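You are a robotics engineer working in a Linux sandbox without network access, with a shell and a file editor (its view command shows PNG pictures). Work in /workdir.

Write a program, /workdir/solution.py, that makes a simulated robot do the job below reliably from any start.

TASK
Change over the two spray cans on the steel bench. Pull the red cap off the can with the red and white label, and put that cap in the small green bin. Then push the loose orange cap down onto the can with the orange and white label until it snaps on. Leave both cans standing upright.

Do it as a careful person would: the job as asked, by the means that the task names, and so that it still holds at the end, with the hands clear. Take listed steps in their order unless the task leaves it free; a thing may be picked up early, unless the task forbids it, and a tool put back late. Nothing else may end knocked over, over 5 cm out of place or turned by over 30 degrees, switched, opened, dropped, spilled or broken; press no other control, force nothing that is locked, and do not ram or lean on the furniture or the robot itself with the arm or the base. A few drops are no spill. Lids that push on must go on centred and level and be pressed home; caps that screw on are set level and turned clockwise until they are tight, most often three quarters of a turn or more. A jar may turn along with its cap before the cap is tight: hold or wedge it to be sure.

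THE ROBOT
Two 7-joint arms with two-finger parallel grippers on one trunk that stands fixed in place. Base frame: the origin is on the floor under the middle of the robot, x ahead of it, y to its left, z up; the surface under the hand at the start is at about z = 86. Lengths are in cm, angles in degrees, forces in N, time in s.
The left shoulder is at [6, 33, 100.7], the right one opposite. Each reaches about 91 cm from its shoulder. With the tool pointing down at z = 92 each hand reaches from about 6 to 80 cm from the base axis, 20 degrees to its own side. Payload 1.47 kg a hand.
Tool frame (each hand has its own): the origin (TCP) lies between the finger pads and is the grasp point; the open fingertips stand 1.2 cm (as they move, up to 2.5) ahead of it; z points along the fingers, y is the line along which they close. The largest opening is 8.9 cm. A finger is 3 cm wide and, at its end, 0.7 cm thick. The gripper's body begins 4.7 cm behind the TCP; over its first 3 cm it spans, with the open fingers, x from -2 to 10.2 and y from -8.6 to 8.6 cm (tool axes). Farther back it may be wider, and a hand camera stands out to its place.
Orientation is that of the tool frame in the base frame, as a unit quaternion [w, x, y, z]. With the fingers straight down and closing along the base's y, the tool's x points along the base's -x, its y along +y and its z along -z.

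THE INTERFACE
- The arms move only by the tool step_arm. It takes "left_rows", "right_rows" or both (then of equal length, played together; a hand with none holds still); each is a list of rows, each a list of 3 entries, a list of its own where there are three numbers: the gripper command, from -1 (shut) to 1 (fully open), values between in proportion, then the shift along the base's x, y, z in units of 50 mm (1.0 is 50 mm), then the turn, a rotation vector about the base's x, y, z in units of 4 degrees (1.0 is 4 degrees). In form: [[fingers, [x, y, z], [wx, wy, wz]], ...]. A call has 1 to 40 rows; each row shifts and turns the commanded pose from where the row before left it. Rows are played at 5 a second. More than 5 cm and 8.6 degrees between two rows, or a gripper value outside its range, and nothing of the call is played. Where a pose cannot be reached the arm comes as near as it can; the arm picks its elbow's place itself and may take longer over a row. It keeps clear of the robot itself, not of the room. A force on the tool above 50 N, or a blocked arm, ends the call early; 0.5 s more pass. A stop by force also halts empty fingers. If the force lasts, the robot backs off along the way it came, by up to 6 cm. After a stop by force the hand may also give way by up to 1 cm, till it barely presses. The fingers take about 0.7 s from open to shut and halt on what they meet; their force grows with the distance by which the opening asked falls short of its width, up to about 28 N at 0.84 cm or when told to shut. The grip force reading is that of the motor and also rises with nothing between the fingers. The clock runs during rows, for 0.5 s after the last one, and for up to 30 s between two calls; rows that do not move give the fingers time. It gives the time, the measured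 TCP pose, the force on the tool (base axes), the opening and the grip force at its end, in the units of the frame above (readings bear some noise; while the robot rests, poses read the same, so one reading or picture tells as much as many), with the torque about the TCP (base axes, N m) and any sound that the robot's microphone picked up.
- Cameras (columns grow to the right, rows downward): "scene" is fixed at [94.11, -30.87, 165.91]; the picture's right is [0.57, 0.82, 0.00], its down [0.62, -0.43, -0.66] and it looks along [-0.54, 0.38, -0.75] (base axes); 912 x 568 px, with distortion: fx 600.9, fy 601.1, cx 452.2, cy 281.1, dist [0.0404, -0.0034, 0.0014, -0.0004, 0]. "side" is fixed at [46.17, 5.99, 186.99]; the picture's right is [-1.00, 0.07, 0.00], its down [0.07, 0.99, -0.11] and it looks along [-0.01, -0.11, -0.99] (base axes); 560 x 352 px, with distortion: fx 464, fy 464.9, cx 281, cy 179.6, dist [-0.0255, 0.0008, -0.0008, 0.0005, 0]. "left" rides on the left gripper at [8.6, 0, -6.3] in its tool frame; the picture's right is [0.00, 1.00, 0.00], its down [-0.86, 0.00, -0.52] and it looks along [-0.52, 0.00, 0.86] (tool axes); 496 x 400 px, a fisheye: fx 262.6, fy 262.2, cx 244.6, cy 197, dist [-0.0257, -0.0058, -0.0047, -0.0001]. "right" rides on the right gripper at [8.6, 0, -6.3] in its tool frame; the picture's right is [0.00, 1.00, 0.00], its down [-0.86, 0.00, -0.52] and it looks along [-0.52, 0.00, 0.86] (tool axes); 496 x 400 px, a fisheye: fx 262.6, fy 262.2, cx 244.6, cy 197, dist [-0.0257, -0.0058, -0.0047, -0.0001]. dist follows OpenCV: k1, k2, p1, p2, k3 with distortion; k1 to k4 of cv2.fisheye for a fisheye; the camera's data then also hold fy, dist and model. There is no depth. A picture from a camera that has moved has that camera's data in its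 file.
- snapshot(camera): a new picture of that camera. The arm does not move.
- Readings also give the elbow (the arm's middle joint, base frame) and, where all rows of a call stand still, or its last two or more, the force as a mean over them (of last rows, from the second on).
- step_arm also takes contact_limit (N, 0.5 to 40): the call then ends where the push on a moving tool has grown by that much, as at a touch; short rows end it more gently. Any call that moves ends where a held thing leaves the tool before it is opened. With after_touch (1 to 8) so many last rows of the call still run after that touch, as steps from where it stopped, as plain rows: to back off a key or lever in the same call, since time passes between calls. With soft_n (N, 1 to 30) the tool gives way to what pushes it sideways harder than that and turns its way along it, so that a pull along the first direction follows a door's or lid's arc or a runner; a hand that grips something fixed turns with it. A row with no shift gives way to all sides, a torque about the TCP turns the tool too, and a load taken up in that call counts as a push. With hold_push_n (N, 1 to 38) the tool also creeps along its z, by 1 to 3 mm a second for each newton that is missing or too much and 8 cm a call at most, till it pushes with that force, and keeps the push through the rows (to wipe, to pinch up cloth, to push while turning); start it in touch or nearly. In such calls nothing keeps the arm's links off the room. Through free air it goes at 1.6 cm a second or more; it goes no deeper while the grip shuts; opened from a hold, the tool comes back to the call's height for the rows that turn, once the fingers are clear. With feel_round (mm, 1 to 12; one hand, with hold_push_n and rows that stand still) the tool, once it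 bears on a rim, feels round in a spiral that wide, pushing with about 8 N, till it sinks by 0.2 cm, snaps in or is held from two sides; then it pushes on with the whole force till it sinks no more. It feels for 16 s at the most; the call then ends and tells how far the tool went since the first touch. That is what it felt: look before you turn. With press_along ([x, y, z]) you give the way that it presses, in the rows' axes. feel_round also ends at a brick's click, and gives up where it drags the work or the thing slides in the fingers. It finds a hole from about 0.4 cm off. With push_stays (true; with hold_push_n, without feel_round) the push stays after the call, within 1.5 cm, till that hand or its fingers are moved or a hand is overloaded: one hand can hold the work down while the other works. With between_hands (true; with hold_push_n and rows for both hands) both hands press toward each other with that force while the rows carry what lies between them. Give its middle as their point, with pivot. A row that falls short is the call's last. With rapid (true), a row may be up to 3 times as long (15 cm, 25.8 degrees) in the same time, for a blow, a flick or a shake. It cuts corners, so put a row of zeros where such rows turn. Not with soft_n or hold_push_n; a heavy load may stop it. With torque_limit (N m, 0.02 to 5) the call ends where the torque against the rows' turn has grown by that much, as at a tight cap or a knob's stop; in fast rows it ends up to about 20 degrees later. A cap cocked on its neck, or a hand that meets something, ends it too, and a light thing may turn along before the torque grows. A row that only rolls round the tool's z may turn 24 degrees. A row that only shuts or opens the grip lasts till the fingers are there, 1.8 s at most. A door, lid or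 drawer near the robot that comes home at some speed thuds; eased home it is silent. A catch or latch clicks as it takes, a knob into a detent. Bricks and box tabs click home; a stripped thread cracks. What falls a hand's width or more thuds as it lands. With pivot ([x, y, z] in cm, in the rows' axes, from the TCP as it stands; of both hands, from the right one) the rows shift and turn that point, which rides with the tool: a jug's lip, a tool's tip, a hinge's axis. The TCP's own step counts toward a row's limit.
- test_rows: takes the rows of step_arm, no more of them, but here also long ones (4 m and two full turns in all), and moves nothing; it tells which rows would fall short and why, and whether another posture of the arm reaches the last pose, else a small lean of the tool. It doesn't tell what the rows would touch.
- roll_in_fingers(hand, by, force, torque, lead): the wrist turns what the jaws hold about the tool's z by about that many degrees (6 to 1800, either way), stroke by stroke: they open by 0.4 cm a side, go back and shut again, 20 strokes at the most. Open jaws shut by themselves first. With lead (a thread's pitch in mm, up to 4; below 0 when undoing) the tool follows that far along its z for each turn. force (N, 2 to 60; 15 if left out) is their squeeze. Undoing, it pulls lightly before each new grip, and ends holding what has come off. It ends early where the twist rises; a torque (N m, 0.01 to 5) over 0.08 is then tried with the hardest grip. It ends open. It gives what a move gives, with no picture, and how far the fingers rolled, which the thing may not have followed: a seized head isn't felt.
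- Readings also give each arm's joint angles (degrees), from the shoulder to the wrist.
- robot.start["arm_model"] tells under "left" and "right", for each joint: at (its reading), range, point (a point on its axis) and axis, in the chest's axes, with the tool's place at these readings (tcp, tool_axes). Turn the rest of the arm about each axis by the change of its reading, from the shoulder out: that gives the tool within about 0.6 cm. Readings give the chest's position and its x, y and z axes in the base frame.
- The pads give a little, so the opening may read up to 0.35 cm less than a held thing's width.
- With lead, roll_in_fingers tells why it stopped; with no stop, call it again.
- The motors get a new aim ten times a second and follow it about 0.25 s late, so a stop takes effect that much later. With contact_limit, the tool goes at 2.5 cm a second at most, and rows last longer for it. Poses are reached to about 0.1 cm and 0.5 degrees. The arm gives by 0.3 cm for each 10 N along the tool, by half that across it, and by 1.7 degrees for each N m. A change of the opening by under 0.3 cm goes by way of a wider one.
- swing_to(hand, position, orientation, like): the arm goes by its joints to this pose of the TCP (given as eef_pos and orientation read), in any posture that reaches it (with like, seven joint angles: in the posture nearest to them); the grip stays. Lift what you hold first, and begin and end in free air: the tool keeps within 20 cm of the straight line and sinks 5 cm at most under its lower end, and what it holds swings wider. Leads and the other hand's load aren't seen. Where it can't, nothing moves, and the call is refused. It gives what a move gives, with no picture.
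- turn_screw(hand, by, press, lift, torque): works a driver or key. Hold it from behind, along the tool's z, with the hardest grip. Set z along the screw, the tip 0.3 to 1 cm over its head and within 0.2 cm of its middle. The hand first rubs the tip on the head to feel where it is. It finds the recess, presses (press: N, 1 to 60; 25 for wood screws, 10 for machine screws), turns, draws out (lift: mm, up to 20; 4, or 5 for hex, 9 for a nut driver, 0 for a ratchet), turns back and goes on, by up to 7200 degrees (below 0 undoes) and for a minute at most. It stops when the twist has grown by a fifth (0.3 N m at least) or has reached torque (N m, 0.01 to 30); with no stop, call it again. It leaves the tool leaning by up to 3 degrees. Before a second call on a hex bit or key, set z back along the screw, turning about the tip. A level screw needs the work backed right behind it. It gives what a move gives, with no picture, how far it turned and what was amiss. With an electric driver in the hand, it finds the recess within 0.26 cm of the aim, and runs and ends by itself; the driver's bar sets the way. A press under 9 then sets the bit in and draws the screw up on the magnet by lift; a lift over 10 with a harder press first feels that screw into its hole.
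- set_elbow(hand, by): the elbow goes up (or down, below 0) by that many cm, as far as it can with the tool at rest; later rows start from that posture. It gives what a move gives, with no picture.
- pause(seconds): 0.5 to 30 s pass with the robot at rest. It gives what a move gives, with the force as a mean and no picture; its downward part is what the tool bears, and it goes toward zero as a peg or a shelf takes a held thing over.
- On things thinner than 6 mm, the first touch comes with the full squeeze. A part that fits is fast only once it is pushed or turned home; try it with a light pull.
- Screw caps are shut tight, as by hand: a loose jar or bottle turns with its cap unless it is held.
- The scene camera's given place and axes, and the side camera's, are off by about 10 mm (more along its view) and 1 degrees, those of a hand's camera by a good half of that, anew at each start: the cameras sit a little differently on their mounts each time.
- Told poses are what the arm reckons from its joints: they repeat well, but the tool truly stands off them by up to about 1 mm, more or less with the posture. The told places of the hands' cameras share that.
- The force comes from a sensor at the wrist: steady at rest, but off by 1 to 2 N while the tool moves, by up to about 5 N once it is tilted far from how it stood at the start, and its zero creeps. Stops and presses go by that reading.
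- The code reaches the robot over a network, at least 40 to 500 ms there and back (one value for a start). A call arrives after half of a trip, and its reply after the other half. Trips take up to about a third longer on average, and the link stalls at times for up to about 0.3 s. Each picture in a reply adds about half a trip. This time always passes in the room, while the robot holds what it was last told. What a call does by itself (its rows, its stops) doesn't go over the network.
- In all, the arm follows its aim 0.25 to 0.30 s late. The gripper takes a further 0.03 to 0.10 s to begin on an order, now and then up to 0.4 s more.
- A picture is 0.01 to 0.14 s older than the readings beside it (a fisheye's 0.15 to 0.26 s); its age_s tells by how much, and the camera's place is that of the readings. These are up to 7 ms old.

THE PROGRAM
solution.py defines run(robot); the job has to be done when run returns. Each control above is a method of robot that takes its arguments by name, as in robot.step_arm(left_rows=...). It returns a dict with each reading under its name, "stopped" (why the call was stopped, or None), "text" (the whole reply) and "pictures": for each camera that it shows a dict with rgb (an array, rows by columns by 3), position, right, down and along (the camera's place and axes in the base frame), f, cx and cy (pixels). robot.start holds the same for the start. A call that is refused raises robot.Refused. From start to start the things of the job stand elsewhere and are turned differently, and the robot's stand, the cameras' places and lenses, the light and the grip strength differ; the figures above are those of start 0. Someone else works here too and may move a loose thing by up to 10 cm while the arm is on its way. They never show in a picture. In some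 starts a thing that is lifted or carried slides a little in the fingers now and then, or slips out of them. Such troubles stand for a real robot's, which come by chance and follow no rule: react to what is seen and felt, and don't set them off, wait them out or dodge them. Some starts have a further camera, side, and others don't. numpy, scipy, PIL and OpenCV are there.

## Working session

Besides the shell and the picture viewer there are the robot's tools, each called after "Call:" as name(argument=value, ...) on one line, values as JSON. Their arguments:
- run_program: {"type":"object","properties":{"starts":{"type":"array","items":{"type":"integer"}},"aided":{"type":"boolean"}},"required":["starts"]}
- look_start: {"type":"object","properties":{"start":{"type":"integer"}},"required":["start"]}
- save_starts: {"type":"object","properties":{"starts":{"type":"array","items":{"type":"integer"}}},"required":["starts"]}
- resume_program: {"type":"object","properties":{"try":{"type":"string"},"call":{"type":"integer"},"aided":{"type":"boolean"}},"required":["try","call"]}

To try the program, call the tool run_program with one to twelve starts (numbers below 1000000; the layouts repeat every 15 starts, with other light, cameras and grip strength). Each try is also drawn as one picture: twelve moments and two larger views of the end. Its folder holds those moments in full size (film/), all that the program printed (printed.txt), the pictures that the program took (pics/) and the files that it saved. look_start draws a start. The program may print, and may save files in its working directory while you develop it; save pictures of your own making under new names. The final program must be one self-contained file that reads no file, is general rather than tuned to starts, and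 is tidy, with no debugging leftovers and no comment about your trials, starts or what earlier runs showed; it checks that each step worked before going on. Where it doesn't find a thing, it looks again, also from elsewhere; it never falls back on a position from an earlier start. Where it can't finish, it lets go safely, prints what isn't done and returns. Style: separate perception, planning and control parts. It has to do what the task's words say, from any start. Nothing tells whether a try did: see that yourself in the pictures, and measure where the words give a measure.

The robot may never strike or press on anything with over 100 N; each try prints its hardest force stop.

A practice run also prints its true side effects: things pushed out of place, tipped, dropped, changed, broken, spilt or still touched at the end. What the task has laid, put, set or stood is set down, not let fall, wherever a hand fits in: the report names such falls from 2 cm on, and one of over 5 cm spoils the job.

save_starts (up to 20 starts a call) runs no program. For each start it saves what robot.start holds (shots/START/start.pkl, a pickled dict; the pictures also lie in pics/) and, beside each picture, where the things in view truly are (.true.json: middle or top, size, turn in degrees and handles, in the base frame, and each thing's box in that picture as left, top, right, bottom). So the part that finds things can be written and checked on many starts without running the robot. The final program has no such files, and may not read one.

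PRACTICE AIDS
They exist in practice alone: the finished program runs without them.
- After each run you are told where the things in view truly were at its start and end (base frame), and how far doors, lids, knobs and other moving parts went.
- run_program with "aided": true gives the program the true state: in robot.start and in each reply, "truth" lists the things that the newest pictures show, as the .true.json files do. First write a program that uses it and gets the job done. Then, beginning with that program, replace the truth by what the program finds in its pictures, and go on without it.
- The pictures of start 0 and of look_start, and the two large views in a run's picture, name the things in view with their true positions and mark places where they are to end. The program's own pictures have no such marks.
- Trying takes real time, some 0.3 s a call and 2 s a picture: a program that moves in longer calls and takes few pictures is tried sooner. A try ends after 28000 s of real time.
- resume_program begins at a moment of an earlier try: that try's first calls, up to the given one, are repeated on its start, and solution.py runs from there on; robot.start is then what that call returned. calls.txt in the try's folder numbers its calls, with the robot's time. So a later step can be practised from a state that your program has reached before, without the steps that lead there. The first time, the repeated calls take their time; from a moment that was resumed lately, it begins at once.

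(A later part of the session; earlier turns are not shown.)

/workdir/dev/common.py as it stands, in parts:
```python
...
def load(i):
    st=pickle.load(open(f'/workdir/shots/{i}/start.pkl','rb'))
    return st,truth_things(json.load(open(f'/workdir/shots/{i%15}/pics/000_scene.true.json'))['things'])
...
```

```bash
cd /workdir && cat src/b_perception.py
```

```text
# ======================================================================================
# Perception: coloured outlines are fitted in all pictures at once. The same fit corrects
# the cameras' mounts, which are told only roughly.
# ======================================================================================

CAMERAS = ("scene", "side", "left", "right")
MOUNT_DOUBT = {"scene": 1.0, "side": 1.0, "left": 0.5, "right": 0.5}     # cm, and degrees
COLOURS = {"red": (357, 13, 0.33), "orange": (26, 14, 0.40), "green": (128, 45, 0.22)}
GRID = np.stack(np.meshgrid(np.arange(12, 110, 0.5), np.arange(-65, 65, 0.5), indexing="ij"), -1)
CAP_PROFILE = ((3.3, -2.3), (3.3, 1.6), (3.2, 1.95), (2.95, 2.2), (2.6, 2.3))
CAP_HULL = np.vstack([ring(r, z, np.arange(0, 360, 7.5)) for r, z in CAP_PROFILE])
BIN_HULL = np.vstack([rectangle(BIN_RIM, BIN_HEIGHT), rectangle(BIN_RIM, BIN_HEIGHT - 0.5),
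                      rectangle(BIN_FOOT, 0.0)])
OUTLINE_POINTS = 40
CONVINCING = {"cap": 0.8, "bin": 0.75, "can": 0.6}       # shares of an outline that are found


def ramp(values, middle, width):
    return np.clip((values - middle) / width + 0.5, 0, 1)


def sample(image, pixels):
    """Values of a one-channel image at pixels (..., 2), zero outside."""
    flat = pixels.reshape(-1, 2).astype(np.float32)
    block = np.resize(flat, (len(flat) // 512 + 1, 512, 2))
    values = cv2.remap(image, block, None, cv2.INTER_LINEAR)
    return values.ravel()[:len(flat)].reshape(pixels.shape[:-1])


class View:
    """One picture: where each colour is in it, and how its camera maps points to pixels."""

    def __init__(self, camera, picture):
        self.picture = picture
        self.slot = slice(6 * CAMERAS.index(camera), 6 * CAMERAS.index(camera) + 6)
        rgb = cv2.GaussianBlur(np.asarray(picture["rgb"], np.float32), (0, 0), 0.6)
        _, saturation, value = cv2.split(cv2.cvtColor(rgb, cv2.COLOR_RGB2HSV))
        greys = rgb[(saturation < 0.4) & (value > 60) & (value < 240)]
        if len(greys):
            rgb = rgb / np.median(greys / greys.mean(1, keepdims=True), 0)
        hue, saturation, value = cv2.split(cv2.cvtColor(rgb, cv2.COLOR_RGB2HSV))
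        chroma = saturation * value
        self.strength, self.share = {}, {}
        for colour, (middle, spread, least_saturation) in COLOURS.items():
            in_hue = 1 - ramp(np.abs((hue - middle + 180) % 360 - 180), spread, 6)
            self.strength[colour] = in_hue * chroma
            self.share[colour] = (in_hue * ramp(saturation, least_saturation, 0.2)
                                  * ramp(chroma, 40 * least_saturation, 8))

    def mount(self, fixes):
        """The camera's place and axes, corrected by its shift and turn among the fixes."""
        told = np.column_stack([self.picture[key] for key in ("right", "down", "along")])
        fix = fixes[self.slot]
        return np.array(self.picture["position"]) + told @ fix[:3], told @ turn(fix[3:])

    def pixels(self, rays):
        """Pixels of points in the camera's frame; far outside the picture where out of sight."""
        picture, k = self.picture, self.picture.get("dist", np.zeros(5))
        depth = np.maximum(rays[..., 2], 1e-3)
        x, y = rays[..., 0] / depth, rays[..., 1] / depth
        r2 = x * x + y * y + 1e-12
        if picture.get("model") == "fisheye":
            angle = np.arctan(np.sqrt(r2))
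            a2 = angle * angle
            scale = angle * (1 + a2 * (k[0] + a2 * (k[1] + a2 * (k[2] + a2 * k[3])))) / np.sqrt(r2)
            u, v = x * scale, y * scale
        else:
            scale = 1 + r2 * (k[0] + r2 * (k[1] + r2 * k[4]))
            u = x * scale + 2 * k[2] * x * y + k[3] * (r2 + 2 * x * x)
            v = y * scale + 2 * k[3] * x * y + k[2] * (r2 + 2 * y * y)
        pixels = np.stack([picture["cx"] + picture["f"] * u,
                           picture["cy"] + picture.get("fy", picture["f"]) * v], -1)
        pixels[r2 > 3.0] = -1000
        return pixels

    def frames(self, pixels):
        """Whether pixels lie well within the picture."""
        rows, columns = self.share["red"].shape
        return ((pixels > 4) & (pixels < [columns - 5, rows - 5])).all(-1)


@dataclass
class Sighting:
    """Edges found in one view for points of a thing's outline."""
    view: View
    points: np.ndarray               # in the thing's frame
    edges: np.ndarray                # pixels
    normals: np.ndarray
    scale: float                     # pixels to the cm
    expected: int                    # how many points were in plain sight


@dataclass
class Match:
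    """A thing fitted to the pictures."""
    thing: Thing
    sightings: list
    support: float                   # whole outlines' worth of edges that agree
    quality: float                   # their share of the outline in plain sight

    @property
    def merit(self):
        likely = (1.0 if self.thing.upright else 0.75) * (1.0 if self.thing.axis[2] > -0.5 else 0.9)
        return self.support * self.quality * likely

    @property
    def convincing(self):
        return self.support > 0.6 and self.quality > CONVINCING[self.thing.kind]


def outline(thing, eye):
    """Points, in the thing's frame, where its colour ends as seen from the eye, and tangents."""
    eye = thing.local(eye)
    if thing.kind == "can":
        arc = 0.85 * np.degrees(np.arccos(RADIUS / max(length(eye[:2]), RADIUS)))
        angles = bearing(eye) + np.linspace(-arc, arc, OUTLINE_POINTS // 2)
        along = ring(1.0, 0.0, angles + 90)
        return np.vstack([ring(RADIUS, z, angles) for z in CAN_BAND]), np.vstack([-along, along])
    corners = CAP_HULL if thing.kind == "cap" else BIN_HULL
    rays = (corners - eye) @ frame_about(-eye)
    flat = (100 * rays[:, :2] / np.maximum(rays[:, 2:], 0.1)).astype(np.float32)
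    hull = cv2.convexHull(flat, returnPoints=False).ravel()
    hull = np.r_[hull, hull[0]]
    run_up = np.r_[0, np.cumsum(length(np.diff(flat[hull], axis=0)))]
    marks = (np.arange(OUTLINE_POINTS) + 0.5) / OUTLINE_POINTS * run_up[-1]
    before, points, after = [
        np.column_stack([np.interp(marks + lead, run_up, corners[hull, i]) for i in range(3)])
        for lead in np.array([-0.01, 0, 0.01]) * run_up[-1]]
    keep = np.full(OUTLINE_POINTS, True)
    if thing.kind == "bin":          # under the overhanging rim the hull is not the outline
        keep = (points[:, 2] < 0.3) | (points[:, 2] > BIN_HEIGHT - 0.6)
    return points[keep], unit(after - before)[keep]


def hidden(points, eye, balls, solids, margin):
    """Whether the arms' balls or other things stand between the eye and the points."""
    rays, far = unit(points - eye), length(points - eye)
    centres = balls[:, :3] - eye
    clear = length(centres) > balls[:, 3] + 1.5          # not the camera's own housing
    centres, radii = centres[clear], balls[clear, 3]
    along = rays @ centres.T
    struck = length(centres) ** 2 - along ** 2 < radii ** 2
    result = (struck & (along > 0) & (along < far[:, None])).any(1)
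    on_the_way = points[:, None] - np.arange(0.5, 25, 0.6)[:, None] * rays[:, None]
    for solid in solids:
        result |= (solid.distance(on_the_way) < margin).any(1)
    return result


def find_edges(view, thing, fixes, blockers, reach, slack):
    """Seek the thing's edges within reach of its outline, which may first slide by slack."""
    eye, axes = view.mount(fixes)
    points, tangents = outline(thing, eye)
    world = points @ thing.axes.T + thing.place
    pixels = view.pixels((world - eye) @ axes)
    keep = view.frames(pixels) & ~hidden(world, eye, *blockers, 0.5 * (thing.kind == "can"))
    scale = view.picture["f"] / length(thing.place - eye)
    if thing.kind == "can":          # from steeply above the band is too thin to be seen
        keep &= scale * (length(thing.local(eye)[:2]) - RADIUS) > 1.3 * length(thing.place - eye)
    if keep.sum() < 5:
        return None
    along = unit(view.pixels((world + 0.05 * tangents @ thing.axes.T - eye) @ axes) - pixels)
    points, pixels, normals = points[keep], pixels[keep], along[keep, ::-1] * [1, -1]
    share, strength = view.share[thing.colour], view.strength[thing.colour]
    if slack:
        steps = scale * np.arange(-slack, slack + 0.1, 0.25)
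        slides = np.stack(np.meshgrid(steps, steps), -1).reshape(-1, 1, 2)
        across = max(0.35 * scale, 1.5) * normals
        contrast = sample(share, pixels + slides - across) - sample(share, pixels + slides + across)
        gain = contrast.mean(1) - 0.15 * (length(slides[:, 0]) / (scale * slack)) ** 2
        pixels = pixels + slides[gain.argmax()]
    count = int(2 * max(reach * scale, 2.5))
    offsets = np.arange(-count, count + 1) / 2
    line = pixels[:, None] + offsets[:, None] * normals[:, None]
    inner, outer = [sample(share, line + d * normals[:, None]) for d in (-1.5, 2.5)]
    fall = sample(strength, line - normals[:, None]) - sample(strength, line + normals[:, None])
    best = (fall * inner * (1 - outer)).argmax(1)
    rows = np.arange(len(best))
    found = ((inner - outer)[rows, best] > 0.4) & (np.abs(best - count) < count)
    weights = np.maximum(fall - 0.5 * fall[rows, best, None], 0) + 1e-9
    weights *= np.abs(offsets - offsets[best, None]) <= 2
    edges = pixels + (weights @ offsets / weights.sum(1))[:, None] * normals
    return Sighting(view, points[found], edges[found], normals[found], scale, len(points))


def misfit(sighting, thing, fixes):
    """Pixels from the edges to the outline, and how they change with the mount and the thing."""
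    view = sighting.view
    eye, axes = view.mount(fixes)
    spokes = sighting.points @ thing.axes.T
    rays = (spokes + thing.place - eye) @ axes
    nudges = np.vstack([np.zeros(3), 0.01 * np.eye(3)])[:, None]
    errors = ((view.pixels(rays + nudges) - sighting.edges) * sighting.normals).sum(-1)
    slope = (errors[1:] - errors[0]).T / 0.01
    in_base = slope @ axes.T
    return (errors[0], np.hstack([-slope, np.cross(slope, rays)]),
            np.hstack([in_base, np.cross(spokes, in_base)]))


def pattern(kind):
    """Points round a thing's place that should show its colour, and points that should not.

    A can's have their x toward the eye, a cap's their z, and a bin's are in its own frame.
    """
    if kind == "can":
        front = np.array([0, -20, 20, -40, 40, -60, 60])
        return (ring(RADIUS, np.mean(CAN_BAND), front),
                np.vstack([ring(RADIUS + 1.0, 0.0, 1.5 * front), ring(RADIUS, 7.0, front),
                           ring(RADIUS, 9.0, front)]))
    if kind == "cap":
        round_about = np.arange(0, 360, 30)
        return (np.vstack([ring(r, 0.0, round_about[::n]) for r, n in ((1.6, 4), (2.2, 2), (3, 1))]),
                ring(4.5, 0.0, round_about))
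    return (np.vstack([ring(3.5, BIN_HEIGHT, [0, 120, 240]), rectangle(BIN_FOOT - 1, 0.0),
                       rectangle(BIN_RIM - 0.9, BIN_HEIGHT, 4)]),
            rectangle(BIN_RIM + 1.2, BIN_HEIGHT, 4))


def votes(view, fixes, kind, colour, places, yaws):
    """How well the thing's pattern fits the view at each place (n, 3) and yaw."""
    eye, axes = view.mount(fixes)
    coloured, plain = pattern(kind)

    def shown(points, at, frames):
        world = points @ np.swapaxes(frames, -1, -2) + at[:, None]
        return sample(view.share[colour], view.pixels((world - eye) @ axes))

    def facing(at, yaw):
        if kind == "bin":
            return turn(np.radians(yaw) * UP)
        if kind == "cap":
            return frame_about(eye - at)
        toward = unit((eye - at) * [1, 1, 0])
        return np.stack([toward, np.cross(UP, toward), np.broadcast_to(UP, toward.shape)], -1)

    result = np.zeros((len(yaws), len(places)), np.float32)
    likely = shown(coloured[:3], places, facing(places, 0)).max(1) > 0.3
    at = places[likely]
    for i, yaw in enumerate(yaws if len(at) else ()):
        frames = facing(at, yaw)
        result[i, likely] = (shown(coloured, at, frames).mean(1)
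                             * (1 - shown(plain, at, frames).mean(1))) ** 2
    return result


class Perception:
    """Finds the things in a set of pictures, and learns the cameras' mounts as it goes."""

    def __init__(self):
        self.fixes = np.zeros(6 * len(CAMERAS))
        doubt = [MOUNT_DOUBT[camera] * np.repeat([1.0, np.radians(1.0)], 3) for camera in CAMERAS]
        self.doubt = np.diag(np.concatenate(doubt) ** 2)
        self.least_doubt = 0.03 ** 2 * self.doubt
        self.views, self.balls, self.solids = [], None, {}

    def locate(self, pictures, arm_balls, expected, held=None):
        """The things that the pictures show, by name. Expected things are tried first."""
        self.views = [View(camera, picture) for camera, picture in pictures.items()]
        self.balls, self.solids = arm_balls, dict(expected)
        matches = {}
        for name in ("red cap", "orange cap", "green bin", "red can", "orange can"):
            match = self.search(name, expected.get(name), name == held)
            if match and match.support > 0.4 and match.quality > 0.45:
                matches[name] = match
                self.solids[name] = match.thing
        if not matches:
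            return {}
        things = [match.thing for match in matches.values()]
        sightings = [match.sightings for match in matches.values()]
        things, fixes, _ = self.adjust(things, sightings, self.fixes, (8, 4, 2, 1, 1))
        sightings = [self.sight(thing, fixes, 0.3) for thing in things]
        things, self.fixes, doubt = self.adjust(things, sightings, fixes, (1, 1))
        self.doubt = doubt + self.least_doubt
        return dict(zip(matches, things))

    def search(self, name, expected, is_held):
        """The best match for a thing, from ever wider guesses until one is convincing."""
        best = None
        for guesses in self.guesses(name, expected, is_held):
            matches = [self.fit(guess) for guess in guesses] + ([best] if best else [])
            best = max(matches, key=lambda match: match.merit, default=None)
            if best and best.convincing:
                return best
        if best and best.thing.kind == "bin":    # other green things can draw its outline aside
            nudged = [self.fit(replace(best.thing, place=best.thing.place + best.thing.axes @ nudge))
                      for nudge in ring(2.5, 0.0, np.arange(0, 360, 90))]
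            best = max(nudged + [best], key=lambda match: match.merit)
        return best

    def guesses(self, name, expected, is_held):
        """Rounds of guesses: as expected, then standing anywhere, then lying any way up."""
        colour, kind = name.split()
        if expected:
            yield [expected]
        if is_held:
            yield [replace(expected, axes=turn(expected.axes @ tilt) @ expected.axes)
                   for tilt in ring(0.4, 0.0, np.arange(0, 360, 60))]
        elif kind != "cap":
            yield self.peaks(kind, colour, BENCH)
        else:
            on_bench = self.peaks(kind, colour, CAP_ON_BENCH)
            on_can = self.peaks(kind, colour, CAP_ON_CAN)
            yield on_bench + on_can + [replace(cap, axes=frame_about(-UP)) for cap in on_bench]
            leans = np.vstack([UP, -UP, ring(1.0, 0.0, np.arange(0, 360, 45)),
                               ring(1.0, 1.0, np.arange(0, 360, 90)),
                               ring(1.0, -1.0, np.arange(45, 360, 90))])
            raised = self.peaks(kind, colour, CAP_ON_BENCH + BIN_HEIGHT * 0.7)
            spots = [self.fit(replace(cap, upright=False))
                     for cap in on_bench[:1] + raised[:1] + on_can[:1]]
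            if spots:
                spot = max(spots, key=lambda match: match.merit).thing
                yield [replace(spot, axes=frame_about(lean)) for lean in leans]

    def slack(self, view, place):
        """How far a thing may seem out of place in a view because of the camera's mount."""
        spread = np.sqrt(np.diag(self.doubt)[view.slot])
        far = length(place - view.picture["position"])
        return min(2 * np.hypot(spread[:2].max(), far * spread[3:5].max()), 4.5)

    def peaks(self, kind, colour, height):
        """The two places at this height where the views together best show such a thing."""
        stride = 2 if kind != "can" else 1
        yaws = np.arange(0, 180, 10) if kind == "bin" else [0]
        grid = GRID[::stride, ::stride]
        places = np.insert(grid.reshape(-1, 2), 2, height, axis=1)
        total = np.zeros((len(yaws), len(places)))
        for view in self.views:
            size = 2 * int(self.slack(view, places.mean(0)) / (0.5 * stride) + 0.5) + 1
            disc = cv2.getStructuringElement(cv2.MORPH_ELLIPSE, (size, size))
            for i, layer in enumerate(votes(view, self.fixes, kind, colour, places, yaws)):
                spread = cv2.dilate(layer.reshape(grid.shape[:2]), disc)
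                total[i] += cv2.GaussianBlur(spread, (size, size), 0).ravel()
        found = []
        while len(found) < 2 and total.max() > 0.1:
            yaw, cell = np.unravel_index(total.argmax(), total.shape)
            found.append(Thing(kind, colour, places[cell], turn(np.radians(yaws[yaw]) * UP)))
            total[:, length(places - places[cell]) < 2 * RADIUS] = 0
        return found

    def sight(self, thing, fixes, reach, slide=False):
        """The thing's edges in all views that show it."""
        others = [solid for solid in self.solids.values()
                  if (solid.kind, solid.colour) != (thing.kind, thing.colour)]
        sightings = [find_edges(view, thing, fixes, (self.balls, others), reach,
                                0.75 + self.slack(view, thing.place) if slide else 0)
                     for view in self.views]
        return [sighting for sighting in sightings if sighting]

    def fit(self, thing):
        """Draw a guess onto the edges near it and rate the result."""
        fixes = self.fixes
        reaches = (0.8, 0.4) if thing.upright else (1.2, 0.8, 0.5, 0.3)
        for reach in reaches:
            sightings = self.sight(thing, fixes, reach, slide=reach == reaches[0])
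            (thing,), fixes, _ = self.adjust([thing], [sightings], fixes, (10 * reach, 2, 1))
        agreeing = sum((np.abs(misfit(s, thing, fixes)[0]) < 0.8 + 0.08 * s.scale).sum()
                       for s in sightings)
        in_sight = sum(sighting.expected for sighting in sightings)
        return Match(thing, sightings, agreeing / OUTLINE_POINTS, agreeing / max(in_sight, 1))

    def adjust(self, things, sightings, fixes, tolerances):
        """Robust least squares for the things' poses and the mounts: one step a tolerance.

        Returns the things, the fixes and the fixes' covariance.
        """
        mounts = len(fixes)
        size = mounts + 6 * len(things)
        trust = np.linalg.inv(self.doubt)
        for tolerance in tolerances:
            normal, pull = np.zeros((size, size)), np.zeros(size)
            normal[:mounts, :mounts], pull[:mounts] = trust, trust @ (self.fixes - fixes)
            for i, thing in enumerate(things):
                own = slice(mounts + 6 * i, mounts + 6 * i + 6)
                stiffness = [0.01, 0.01, 1e8, 1e8, 1e8, 1] if thing.upright else [0.2] * 3 + [20] * 3
                spin = np.r_[0, 0, 0, thing.axis] * (thing.kind != "bin")
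                normal[own, own] += np.diag(stiffness) + 1e5 * np.outer(spin, spin)
                for sighting in sightings[i]:
                    errors, by_mount, by_thing = misfit(sighting, thing, fixes)
                    slopes = np.zeros((len(errors), size))
                    slopes[:, sighting.view.slot], slopes[:, own] = by_mount, by_thing
                    # Edges err each by itself, and all together as a shift and as a swelling.
                    blur = 1 + (0.05 * sighting.scale) ** 2
                    noise = np.diag(0.4 * (blur + (errors / tolerance) ** 2)) + 0.3 * blur
                    noise += (0.1 + (0.05 * sighting.scale) ** 2) * sighting.normals @ sighting.normals.T
                    weighted = np.linalg.solve(noise, slopes)
                    normal += slopes.T @ weighted
                    pull -= errors @ weighted
            step = np.linalg.solve(normal, pull)
            fixes = fixes + step[:mounts]
            things = [replace(thing, place=thing.place + move[:3], axes=turn(move[3:]) @ thing.axes)
                      for thing, move in zip(things, step[mounts:].reshape(-1, 6))]
        return things, fixes, np.linalg.inv(normal)[:mounts, :mounts]
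```

```bash
cd /workdir/dev && cat fake.py allfake.sh wrap.py build.sh common.py; cat b2.py; nproc
```

```text
"""Kinematic stand-in for the robot, with true places instead of pictures: tests planning and job logic."""
from common import *
from scipy.spatial.transform import Rotation as R
import copy
class Fake:
    class Refused(Exception): pass
    def __init__(s,st,T):
        s.start=st; s.T=dict(T); s.arms={h:S.Arm(st,h) for h in S.HANDS}; s.r={k:v for k,v in st.items() if k!='pictures'}
        s.held={}; s.t=0; s.calls=0; s.looks=0; s.minease=99
    def pose(s,h): return S.tool_pose(s.r[h+'_eef_pos'],s.r[h+'_orientation'])
    def snapshot(s,camera): return {'pictures':{camera:None}}
    def test_rows(s,**k): return {'text':'ok'}
    def step_arm(s,contact_limit=None,**k):
        (key,rows),=k.items(); h=key[:-5]; s.r=dict(s.r); s.r['stopped']=None; s.r.pop('heard',None); s.calls+=1
        assert 1<=len(rows)<=40
        for g,d,w in rows:
            assert np.linalg.norm(d)<=1 and np.linalg.norm(w)*4<=8.6,(d,w)
            s.t+=.2
            p=np.array(s.r[h+'_eef_pos'])+5*np.array(d); q=R.from_rotvec(np.radians(4*np.array(w)))*R.from_quat(np.roll(s.r[h+'_orientation'],-1))
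            if h in s.held and contact_limit and d[2]<0:
                c=s.held[h].at(S.tool_pose(p,np.roll(q.as_quat(),1))); rest=S.resting_height(np.degrees(np.arccos(np.clip(c.axis[2],-1,1))))
                floor=86+rest+(0.5 if s.T['green bin'].contains(c.place) else 0)
                oncan=S.length((c.place-s.T['orange can'].place)[:2])<1
                if oncan: floor=101.3
                if c.place[2]<floor:
                    s.r['stopped']='contact'
                    if oncan and contact_limit>10: s.r['heard']='snap'
                    break
            s.r[h+'_eef_pos']=p; s.r[h+'_orientation']=np.roll(q.as_quat(),1)
            J,e=s.arms[h].follow(np.array(s.r[h+'_joint angles']),s.pose(h)[None,None]); s.r[h+'_joint angles']=J[0,0]; s.minease=min(s.minease,e[0,0])
            if g<0:
                s.r[h+'_grip_width']=6.55
                if h not in s.held:
                    for n in('red cap','orange cap'):
                        if S.length(s.T[n].place-p)<2: s.held[h]=S.Load.taken(h,s.pose(h),s.T[n])
            else: s.r[h+'_grip_width']=(g+1)*4.45; s.held.pop(h,None)
            if h in s.held: s.T[s.held[h].cap.name]=s.held[h].at(s.pose(h))
        return s.r
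def simulate(st,T,verbose=True):
    f=Fake(st,T)
    def locate(self,*a): f.looks+=1; return dict(f.T)
    S.Perception.locate=locate
    def travel(self,plans):
        t0=time.time(); plan=S.Job._travel(self,plans)
        if verbose and len(plan.stations)>1:
            pl=self.planner(plan.hand); path,_=S.sample_path(plan.stations[None],1,5); J,e=pl.arm.follow(pl.stance.joints,path); b=pl.arm.balls(J,pl.tool)
            print(f'   {time.time()-t0:.1f}s',plan.hand,plan.stations[-1].round(1),'gaps',pl.gaps(b).min(1)[0].round(1),'ease',e.min().round(),'J6',J[0,-1,5].round())
        return plan
    if not hasattr(S.Job,'_travel'): S.Job._travel=S.Job.travel
    S.Job.travel=travel
    t0=time.time(); S.run(f); print(f'   cpu {time.time()-t0:.0f} robot {f.t:.0f} calls {f.calls} looks {f.looks} ease {f.minease:.0f}')
if __name__=='__main__':
    for i in map(int,sys.argv[1:]):
        print('layout',i); simulate(*load(i))
(python3 fake.py 0 1 2 3 4 5 6 7 > f0.txt 2>&1 & sleep 2; python3 fake.py 8 9 10 11 12 13 14 > f1.txt 2>&1; wait); cat f0.txt f1.txt


# ---- development logging ----
import pickle as _pickle, time as _time, traceback as _tb
_run = run
_LOG = {'calls': [], 'takes': []}
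class _Proxy:
    def __init__(s, r): s.r = r; s.start = r.start; s.Refused = r.Refused; s.shots = 0; s.truth = []
    def snapshot(s, camera):
        r = s.r.snapshot(camera=camera); s.shots += 1; r['pictures'][camera]['n'] = s.shots
        for t in r.get('truth') or []:
            if not any(u['centre'] == t['centre'] for u in s.truth): s.truth.append(t)
        return r
    def test_rows(s, **k):
        r = s.r.test_rows(**k)
        if 'every row' not in r['text']: print('   TEST', r['text'][:300])
        return r
    def step_arm(s, **k):
        r = s.r.step_arm(**k); key = [a for a in k if a.endswith('_rows')][0]; h = key[:-5]
        _LOG['calls'].append((k, {a: b for a, b in r.items() if a not in ('pictures', 'text')}))
        extra = {a: b for a, b in r.items() if not a.startswith(('left_', 'right_', 'chest')) and 'joints allow' not in a and a not in ('text', 'pictures', 'time_s', 'truth') and b}
        print(f"   t{r['time_s']} {h[0]} n{len(k[key])} lim{k.get('contact_limit')}", tool_pose(r[h + '_eef_pos'], r[h + '_orientation']).round(1), 'F', r[h + '_wrist_force'], 'w', r[h + '_grip_width'], 'J', np.round(r[h + '_joint angles']).astype(int), extra or '')
        return r
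def run(robot):
    np.set_printoptions(suppress=True, precision=2, linewidth=200)
    p = _Proxy(robot); locate = Perception.locate
    p.truth = list(robot.start.get('truth') or [])
    _LOG['start'] = {a: b for a, b in robot.start.items() if a != 'pictures'}
    def logged(self, pictures, balls, expected, held=None):
        t0 = _time.process_time(); before = (self.fixes.copy(), self.doubt.copy())
        found = locate(self, pictures, balls, expected, held)
        _LOG['takes'].append(dict(pictures={c: {a: b for a, b in q.items() if a != 'rgb'} for c, q in pictures.items()}, balls=balls, expected={n: vars(t) for n, t in expected.items()}, held=held, truth=p.truth, call=len(_LOG['calls']), before=before, fixes=self.fixes.copy(), found={n: vars(t) for n, t in found.items()}))
        o = f"   LOOK{len(_LOG['takes']) - 1} {_time.process_time() - t0:.1f}s"
        for n, t in found.items():
            o += f" | {n[0]}{n[-3:]} {t.place.round(1) if t.kind == 'cap' else t.place[:2].round(1)}" + ('' if t.upright and t.axis[2] > 0 else f' ax{t.axis}')
            c = [np.array(u['centre']) for u in p.truth if u['name'].endswith({'cap': 'lid', 'can': 'can', 'bin': 'green bin'}[t.kind])]
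            if c:
                e = min(((t.place - a)[:3 if t.kind == 'cap' else 2] for a in c), key=np.linalg.norm); o += f' e{np.linalg.norm(e):.2f}'
        print(o); p.truth = []
        return found
    Perception.locate = logged
    try: _run(p)
    except Exception: print(_tb.format_exc())
    finally: _pickle.dump(_LOG, open('log.pkl', 'wb'))
cd /workdir; cat src/[a-e]_*.py "$@" > solution.py; python3 -c "import ast;ast.parse(open('solution.py').read())"; wc -l solution.py
import os
os.environ['OMP_NUM_THREADS']='1'; os.environ['OPENBLAS_NUM_THREADS']='1'
import glob,pickle,json,time,sys,types
import numpy as np,cv2
np.set_printoptions(suppress=True,precision=2,linewidth=200)
src=''.join(open(f).read() for f in sorted(glob.glob('/workdir/src/[a-e]_*.py')))
open('/workdir/dev/sol.py','w').write(src)
import sol as S
from montage import montage
def stances(st,arms=None):
    arms=arms or {h:S.Arm(st,h) for h in S.HANDS}
    return {h:S.Stance(arms[h],S.tool_pose(st[h+'_eef_pos'],st[h+'_orientation']),np.array(st[h+'_joint angles']),st[h+'_grip_width']) for h in S.HANDS}
def truth_things(T):
    out={}; lids=[t for t in T if t['name']=='lid']
    for t in T:
        c=np.array(t['centre'],float)
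        if t['name'].startswith('pene'): out['red can']=S.Thing('can','red',np.r_[c[:2],86],np.eye(3))
        if t['name'].startswith('brake'): out['orange can']=S.Thing('can','orange',np.r_[c[:2],86],np.eye(3))
        if t['name'].startswith('small'): out['green bin']=S.Thing('bin','green',np.r_[c[:2],86],S.turn(np.radians(t['yaw'])*S.UP))
        if t['name']=='lid':
            col='red' if c[2]>95 else 'orange'; out[col+' cap']=S.Thing('cap',col,c,np.eye(3))
    return out
def load(i):
    st=pickle.load(open(f'/workdir/shots/{i}/start.pkl','rb'))
    return st,truth_things(json.load(open(f'/workdir/shots/{i%15}/pics/000_scene.true.json'))['things'])
def draw(P,things,z=2):
    ims=[]
    sights={n:P.sight(t,P.fixes,0.3) for n,t in things.items()}
    for v in P.views:
        im=cv2.resize(np.ascontiguousarray(v.picture['rgb'][...,::-1]),None,fx=z,fy=z,interpolation=cv2.INTER_CUBIC)
        eye,ax=v.mount(P.fixes); allp=[]
        for n,t in things.items():
            p,_=S.outline(t,eye); px=v.pixels((p@t.axes.T+t.place-eye)@ax); allp.append(px)
            for q in px: cv2.circle(im,tuple(int(round(a)) for a in (q+.5)*z-.5),2,(255,0,255),-1)
            for s in sights[n]:
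                if s.view is v:
                    for q in s.edges: cv2.circle(im,tuple(int(round(a)) for a in (q+.5)*z-.5),1,(255,255,0),-1)
        if im.shape[1]>500*z and allp:
            c=np.median(np.vstack(allp),0)*z; x0=int(np.clip(c[0]-248*z,0,im.shape[1]-496*z)); y0=int(np.clip(c[1]-200*z,0,max(0,im.shape[0]-400*z))); im=im[y0:y0+400*z,x0:x0+496*z]
        ims.append(im)
    return ims
def err(t,T):
    e=t.place-T.place
    if t.kind=='bin': return np.r_[e[:2],(S.bearing(t.axes[:,0])-S.bearing(T.axes[:,0])+90)%180-90]
    return e[:2] if t.upright and t.axis[2]>0 else np.r_[e,t.axis]
def takes(run):
    """Looks of a logged run, with their pictures and readings."""
    d=f'/workdir/runs/{run}'; L=pickle.load(open(d+'/log.pkl','rb'))
    files=[f for f in sorted(glob.glob(d+'/pics/*.png')) if '/000_' not in f]
    for t in L['takes']:
        for c,p in t['pictures'].items():
            f=files[p['n']-1] if 'n' in p else f'{d}/pics/000_{c}.png'; assert c in f
            p['rgb']=cv2.imread(f)[...,::-1].copy(); p['file']=f
        t['reading']=L['calls'][t['call']-1][1] if t['call'] else L['start']; t['start']=L['start']
        for k in('expected','found'): t[k]={n:S.Thing(**v) for n,v in t[k].items()}
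    return L['takes']
from fake import *
def can_reach(self,sequel):
    P=self.planner(self.load.hand); A,c=sequel(self.load); sc=P.screen(A,c)
    print('finite',np.isfinite(sc).sum(),'J',P.stance.joints)
    for i in np.argsort(sc)[:6]:
        if not np.isfinite(sc[i]): break
        a=A[i].copy(); a[:,3]-=360*round((a[0,3]-P.stance.pose[3])/360)
        path,m=S.sample_path(np.vstack([P.stance.pose,a])[None],3,10); J,e=P.arm.follow(P.stance.joints,path)
        print(a[-1],c[i].round(1),sc[i].round(1),P.arm.spare_reach(a),e[0].round(),'\n    ',J[0,m[1]].round(),J[0,-1].round(),P.gaps(P.arm.balls(J[:,m[1]:],P.tool)).min(1))
    sys.exit()
S.Job.can_reach=can_reach
simulate(*load(int(sys.argv[1])))
2
```

```bash
cd /workdir && ls shots/10 shots/10/pics; python3 -c "
import json,glob
for i in (5,6,10,13):
    f=sorted(glob.glob(f'shots/{i}/pics/*scene*.true.json'))[0]
    print(i, json.dumps(json.load(open(f)))[:1500])
"
```

```text
shots/10:
pics
start.pkl

shots/10/pics:
000_left.json
000_left.png
000_left.true.json
000_right.json
000_right.png
000_right.true.json
000_scene.json
000_scene.png
000_scene.true.json
000_side.json
000_side.png
000_side.true.json
5 {"time_s": 0.0, "things": [{"name": "penetrating oil can", "centre": [59.3, 11.7, 94.1], "size": [6.6, 6.6, 16.2], "yaw": -40.0, "tilt": 0, "foot_top_z": [86.0, 102.1], "box": [405, 274, 451, 344]}, {"name": "lid", "centre": [59.3, 11.7, 101.3], "size": [6.6, 6.6, 4.6], "yaw": -40.0, "tilt": 0, "foot_top_z": [99.0, 103.6], "box": [403, 231, 451, 288]}, {"name": "small green bin", "centre": [89.4, -3.9, 89.0], "size": [19.0, 14.0, 6.0], "yaw": 83.0, "tilt": 0, "foot_top_z": [86.0, 92.0], "box": [600, 325, 721, 468]}, {"name": "brake cleaner can", "centre": [58.7, -4.8, 94.1], "size": [6.6, 6.6, 16.2], "yaw": 128.0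, "tilt": 0, "foot_top_z": [86.0, 102.1], "box": [399, 348, 451, 444]}, {"name": "lid", "centre": [42.0, 0.0, 88.3], "size": [6.6, 6.6, 4.6], "yaw": -90.0, "tilt": 0, "foot_top_z": [86.0, 90.5], "box": [279, 360, 331, 416]}]}
6 {"time_s": 0.0, "things": [{"name": "penetrating oil can", "centre": [59.7, 8.4, 94.1], "size": [6.6, 6.6, 16.2], "yaw": 72.0, "tilt": 0, "foot_top_z": [86.0, 102.1], "box": [460, 286, 496, 344]}, {"name": "lid", "centre": [59.7, 8.4, 101.3], "size": [6.6, 6.6, 4.6], "yaw": 72.0, "tilt": 0, "foot_top_z": [99.0, 103.6], "box": [460, 252, 497, 296]}, {"name": "small green bin", "centre": [88.9, 2.5, 89.0], "size": [19.0, 14.0, 6.0], "yaw": -26.0, "tilt": 0, "foot_top_z": [86.0, 92.0], "box": [563, 319, 705, 439]}, {"name": "brake cleaner can", "centre": [57.5, -4.7, 94.1], "size": [6.6, 6.6, 16.2], "yaw": 39.0, "tilt": 0, "foot_top_z": [86.0, 102.1], "box": [425, 318, 463, 396]}, {"name": "lid", "centre": [42.0, 5.0, 88.3], "size": [6.6, 6.6, 4.6], "yaw": -90.0, "tilt": 0, "foot_top_z": [86.0, 90.5], "box": [364, 296, 400, 336]}]}
10 {"time_s": 0.0, "things": [{"name": "penetrating oil can", "centre": [68.9, 10.9, 94.1], "size": [6.6, 6.6, 16.2], "yaw": -145.0, "tilt": 0, "foot_top_z": [86.0, 102.1], "box": [418, 411, 472, 475]}, {"name": "lid", "centre": [68.9, 10.9, 101.3], "size": [6.6, 6.6, 4.6], "yaw": -145.0, "tilt": 0, "foot_top_z": [99.0, 103.6], "box": [417, 362, 473, 429]}, {"name": "small green bin", "centre": [91.3, 4.7, 89.0], "size": [19.0, 14.0, 6.0], "yaw": 173.0, "tilt": 0, "foot_top_z": [86.0, 92.0], "box": [161, 408, 357, 571]}, {"name": "brake cleaner can", "centre": [68.6, -10.2, 94.1], "size": [6.6, 6.6, 16.2], "yaw": -13.0, "tilt": 0, "foot_top_z": [86.0, 102.1], "box": [333, 263, 389, 356]}, {"name": "lid", "centre": [42.0, 0.0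, 88.3], "size": [6.6, 6.6, 4.6], "yaw": -90.0, "tilt": 0, "foot_top_z": [86.0, 90.5], "box": [533, 265, 579, 317]}]}
13 {"time_s": 0.0, "things": [{"name": "penetrating oil can", "centre": [72.2, 21.7, 94.1], "size": [6.6, 6.6, 16.2], "yaw": 77.0, "tilt": 0, "foot_top_z": [86.0, 102.1], "box": [320, 409, 371, 487]}, {"name": "lid", "centre": [72.2, 21.7, 101.3], "size": [6.6, 6.6, 4.6], "yaw": 77.0, "tilt": 0, "foot_top_z": [99.0, 103.6], "box": [316, 370, 364, 423]}, {"name": "small green bin", "centre": [90.6, -3.7, 89.0], "size": [19.0, 14.0, 6.0], "yaw": -95.0, "tilt": 0, "foot_top_z": [86.0, 92.0], "box": [104, 355, 228, 475]}, {"name": "brake cleaner can", "centre": [72.5, 3.0, 94.1], "size": [6.6, 6.6, 16.2], "yaw": 41.0, "tilt": 0, "foot_top_z": [86.0, 102.1], "box": [261, 326, 312, 418]}, {"name": "lid", "centre": [47.0, 5.0, 88.3], "size": [6.6, 6.6, 4.6], "yaw": -90.0, "tilt": 0, "foot_top_z": [86.0, 90.5], "box": [402, 323, 438, 362]}]}
```

View /workdir/shots/10/pics/000_scene.png

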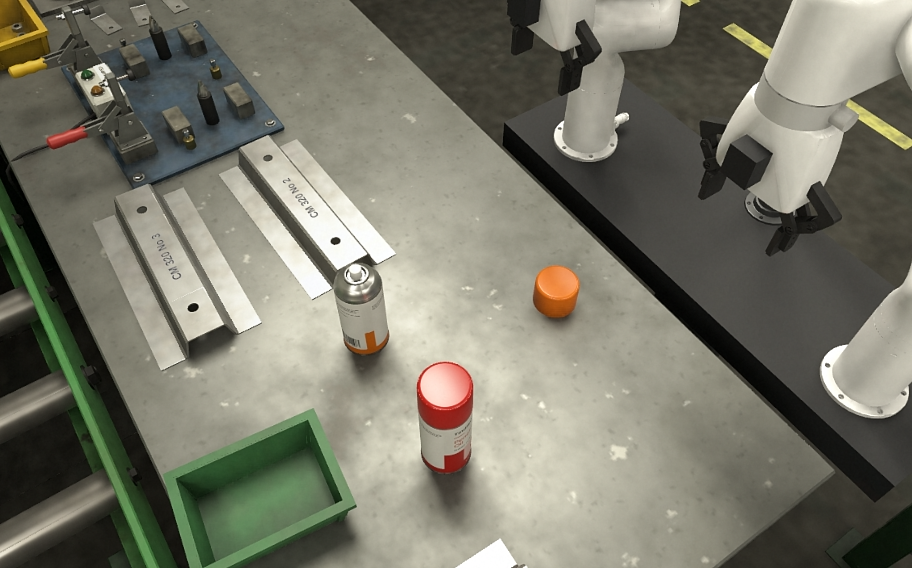

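```bash
cd /workdir/dev && timeout 500 python3 fake.py 10 | head -20; timeout 300 python3 fake.py 11 9 | head -30
```

```text
layout 10
   5.7s left [ 68.9  10.9  95.3 -89.4   0.    5. ] gaps [ 4.1 15.3 42.   1.   1.4  6.5 16.9 20.5] ease 47.0 J6 106.0
   2.4s right [ 68.4  10.1 103.   60.    0.   45. ] gaps [ 6.7 15.3  3.6  2.3  1.1 12.9  9.4 21.4] ease 36.0 J6 39.0
   0.4s right [55.7  4.4 90.  90.   0.  45. ] gaps [ 2.  15.3 27.1  6.1 17.2  5.1  3.5] ease 65.0 J6 50.0
   4.5s left [  55.7    5.4   89.4 -114.6    0.    90. ] gaps [ 2.  15.3 28.5  6.   1.1 17.7  9.1  7. ] ease 60.0 J6 60.0
   0.4s left [  55.7    5.4   89.1 -110.     0.    90. ] gaps [ 1.4 15.3 30.2  5.7 18.1  9.9  6.8] ease 67.0 J6 60.0
   4.4s left [  55.7    5.4   89.4 -107.9    0.    90. ] gaps [ 2.  15.3 28.2  5.2  1.1 17.5  9.7  6.5] ease 60.0 J6 61.0
   0.4s left [  55.7    5.4   89.1 -110.     0.    90. ] gaps [ 1.4 15.3 30.2  5.7 18.1  9.9  6.8] ease 67.0 J6 60.0
   4.4s left [  55.7    5.4   89.4 -111.4    0.    90. ] gaps [ 2.  15.3 28.4  5.6  1.1 17.6  9.4  6.7] ease 60.0 J6 61.0
   0.4s left [  55.7    5.4   89.1 -110.     0.    90. ] gaps [ 1.4 15.3 30.2  5.7 18.1  9.9  6.8] ease 67.0 J6 61.0
   4.6s left [  55.7    5.4   89.4 -110.4    0.    90. ] gaps [ 2.  15.3 28.3  5.5  1.1 17.6  9.5  6.7] ease 59.0 J6 62.0
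   0.4s left [  55.7    5.4   89.1 -110.     0.    90. ] gaps [ 1.4 15.3 30.2  5.7 18.1  9.9  6.8] ease 67.0 J6 62.0
   4.6s left [  55.7    5.4   89.4 -117.6    0.    90. ] gaps [ 2.  15.3 28.7  5.8  1.1 17.9  8.9  7.2] ease 59.0 J6 63.0
   0.4s left [  55.7    5.4   89.1 -120.     0.    90. ] gaps [ 1.4 15.3 30.8  5.7 18.4  9.2  7.1] ease 66.0 J6 62.0
   4.6s left [  55.7    5.4   89.4 -110.4    0.    90. ] gaps [ 2.  15.3 28.3  5.5  1.1 17.6  9.5  6.7] ease 59.0 J6 62.0
   0.4s left [  55.7    5.4   89.1 -110.     0.    90. ] gaps [ 1.4 15.3 30.2  5.7 18.1  9.9  6.8] ease 67.0 J6 62.0
   4.3s left [  55.7    5.4   89.4 -110.5    0.    90. ] gaps [ 2.  15.3 28.3  5.5  1.1 17.6  9.5  6.7] ease 59.0 J6 62.0
   0.3s left [  55.7    5.4   89.1 -110.     0.    90. ] gaps [ 1.4 15.3 30.2  5.7 18.1  9.9  6.8] ease 67.0 J6 62.0
Not done: the red cap is not in the bin; the orange cap is not snapped on.
   cpu 47 robot 201 calls 133 looks 53 ease 35
layout 11
   7.3s left [ 56.7   6.2  95.3 -97.8   0.    5. ] gaps [ 4.1 15.3 42.   1.   1.4 13.3 21.2 21.8] ease 37.0 J6 99.0
   2.5s right [  56.6    5.5  103.  -280.     0.    52. ] gaps [ 6.7 15.3  4.6  2.3  1.1 16.  11.7 23.4] ease 57.0 J6 52.0
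   0.5s right [  78.4   -8.    90.5 -383.     0.    52. ] gaps [ 2.5 15.3 31.3  2.9  1.1  7.2 13.9] ease 37.0 J6 40.0
Trying again: no clear way was found.
Trying again: no clear way was found.
Trying again: no clear way was found.
Trying again: no clear way was found.
Trying again: no clear way was found.
Trying again: no clear way was found.
Trying again: no clear way was found.
While clearing the hands: no clear way was found.
While clearing the hands: no clear way was found.
While clearing the hands: no clear way was found.
Not done: the orange cap is not snapped on.
   cpu 12 robot 48 calls 27 looks 11 ease 31
layout 9
   9.5s left [ 37.   17.   95.3 242.7   0.    5. ] gaps [ 4.1  9.6 42.   1.   1.4 10.1 23.   6.3] ease 34.0 J6 92.0
   3.0s right [  37.    17.   102.1 -280.     0.    75. ] gaps [ 6.7 15.3  3.2  2.2  1.1 15.3 22.6 12.1] ease 53.0 J6 56.0
   0.4s right [  63.     7.1   89.6 -320.     0.    75. ] gaps [ 1.7 15.3 26.8 16.4  1.5  4.5 12.4] ease 46.0 J6 48.0
   2.0s right [  42.     5.    89.1 -200.     0.    90. ] gaps [ 1.7 15.3 20.1  4.3 13.6  5.9 10.3  1.1] ease 64.0 J6 54.0
   0.2s right [  56.1   -8.5  102.1 -220.     0.    90. ] gaps [ 6.7 15.3 31.3 20.5 12.7 10.   1.7] ease 51.0 J6 76.0
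Done.
   cpu 17 robot 79 calls 46 looks 19 ease -inf
```

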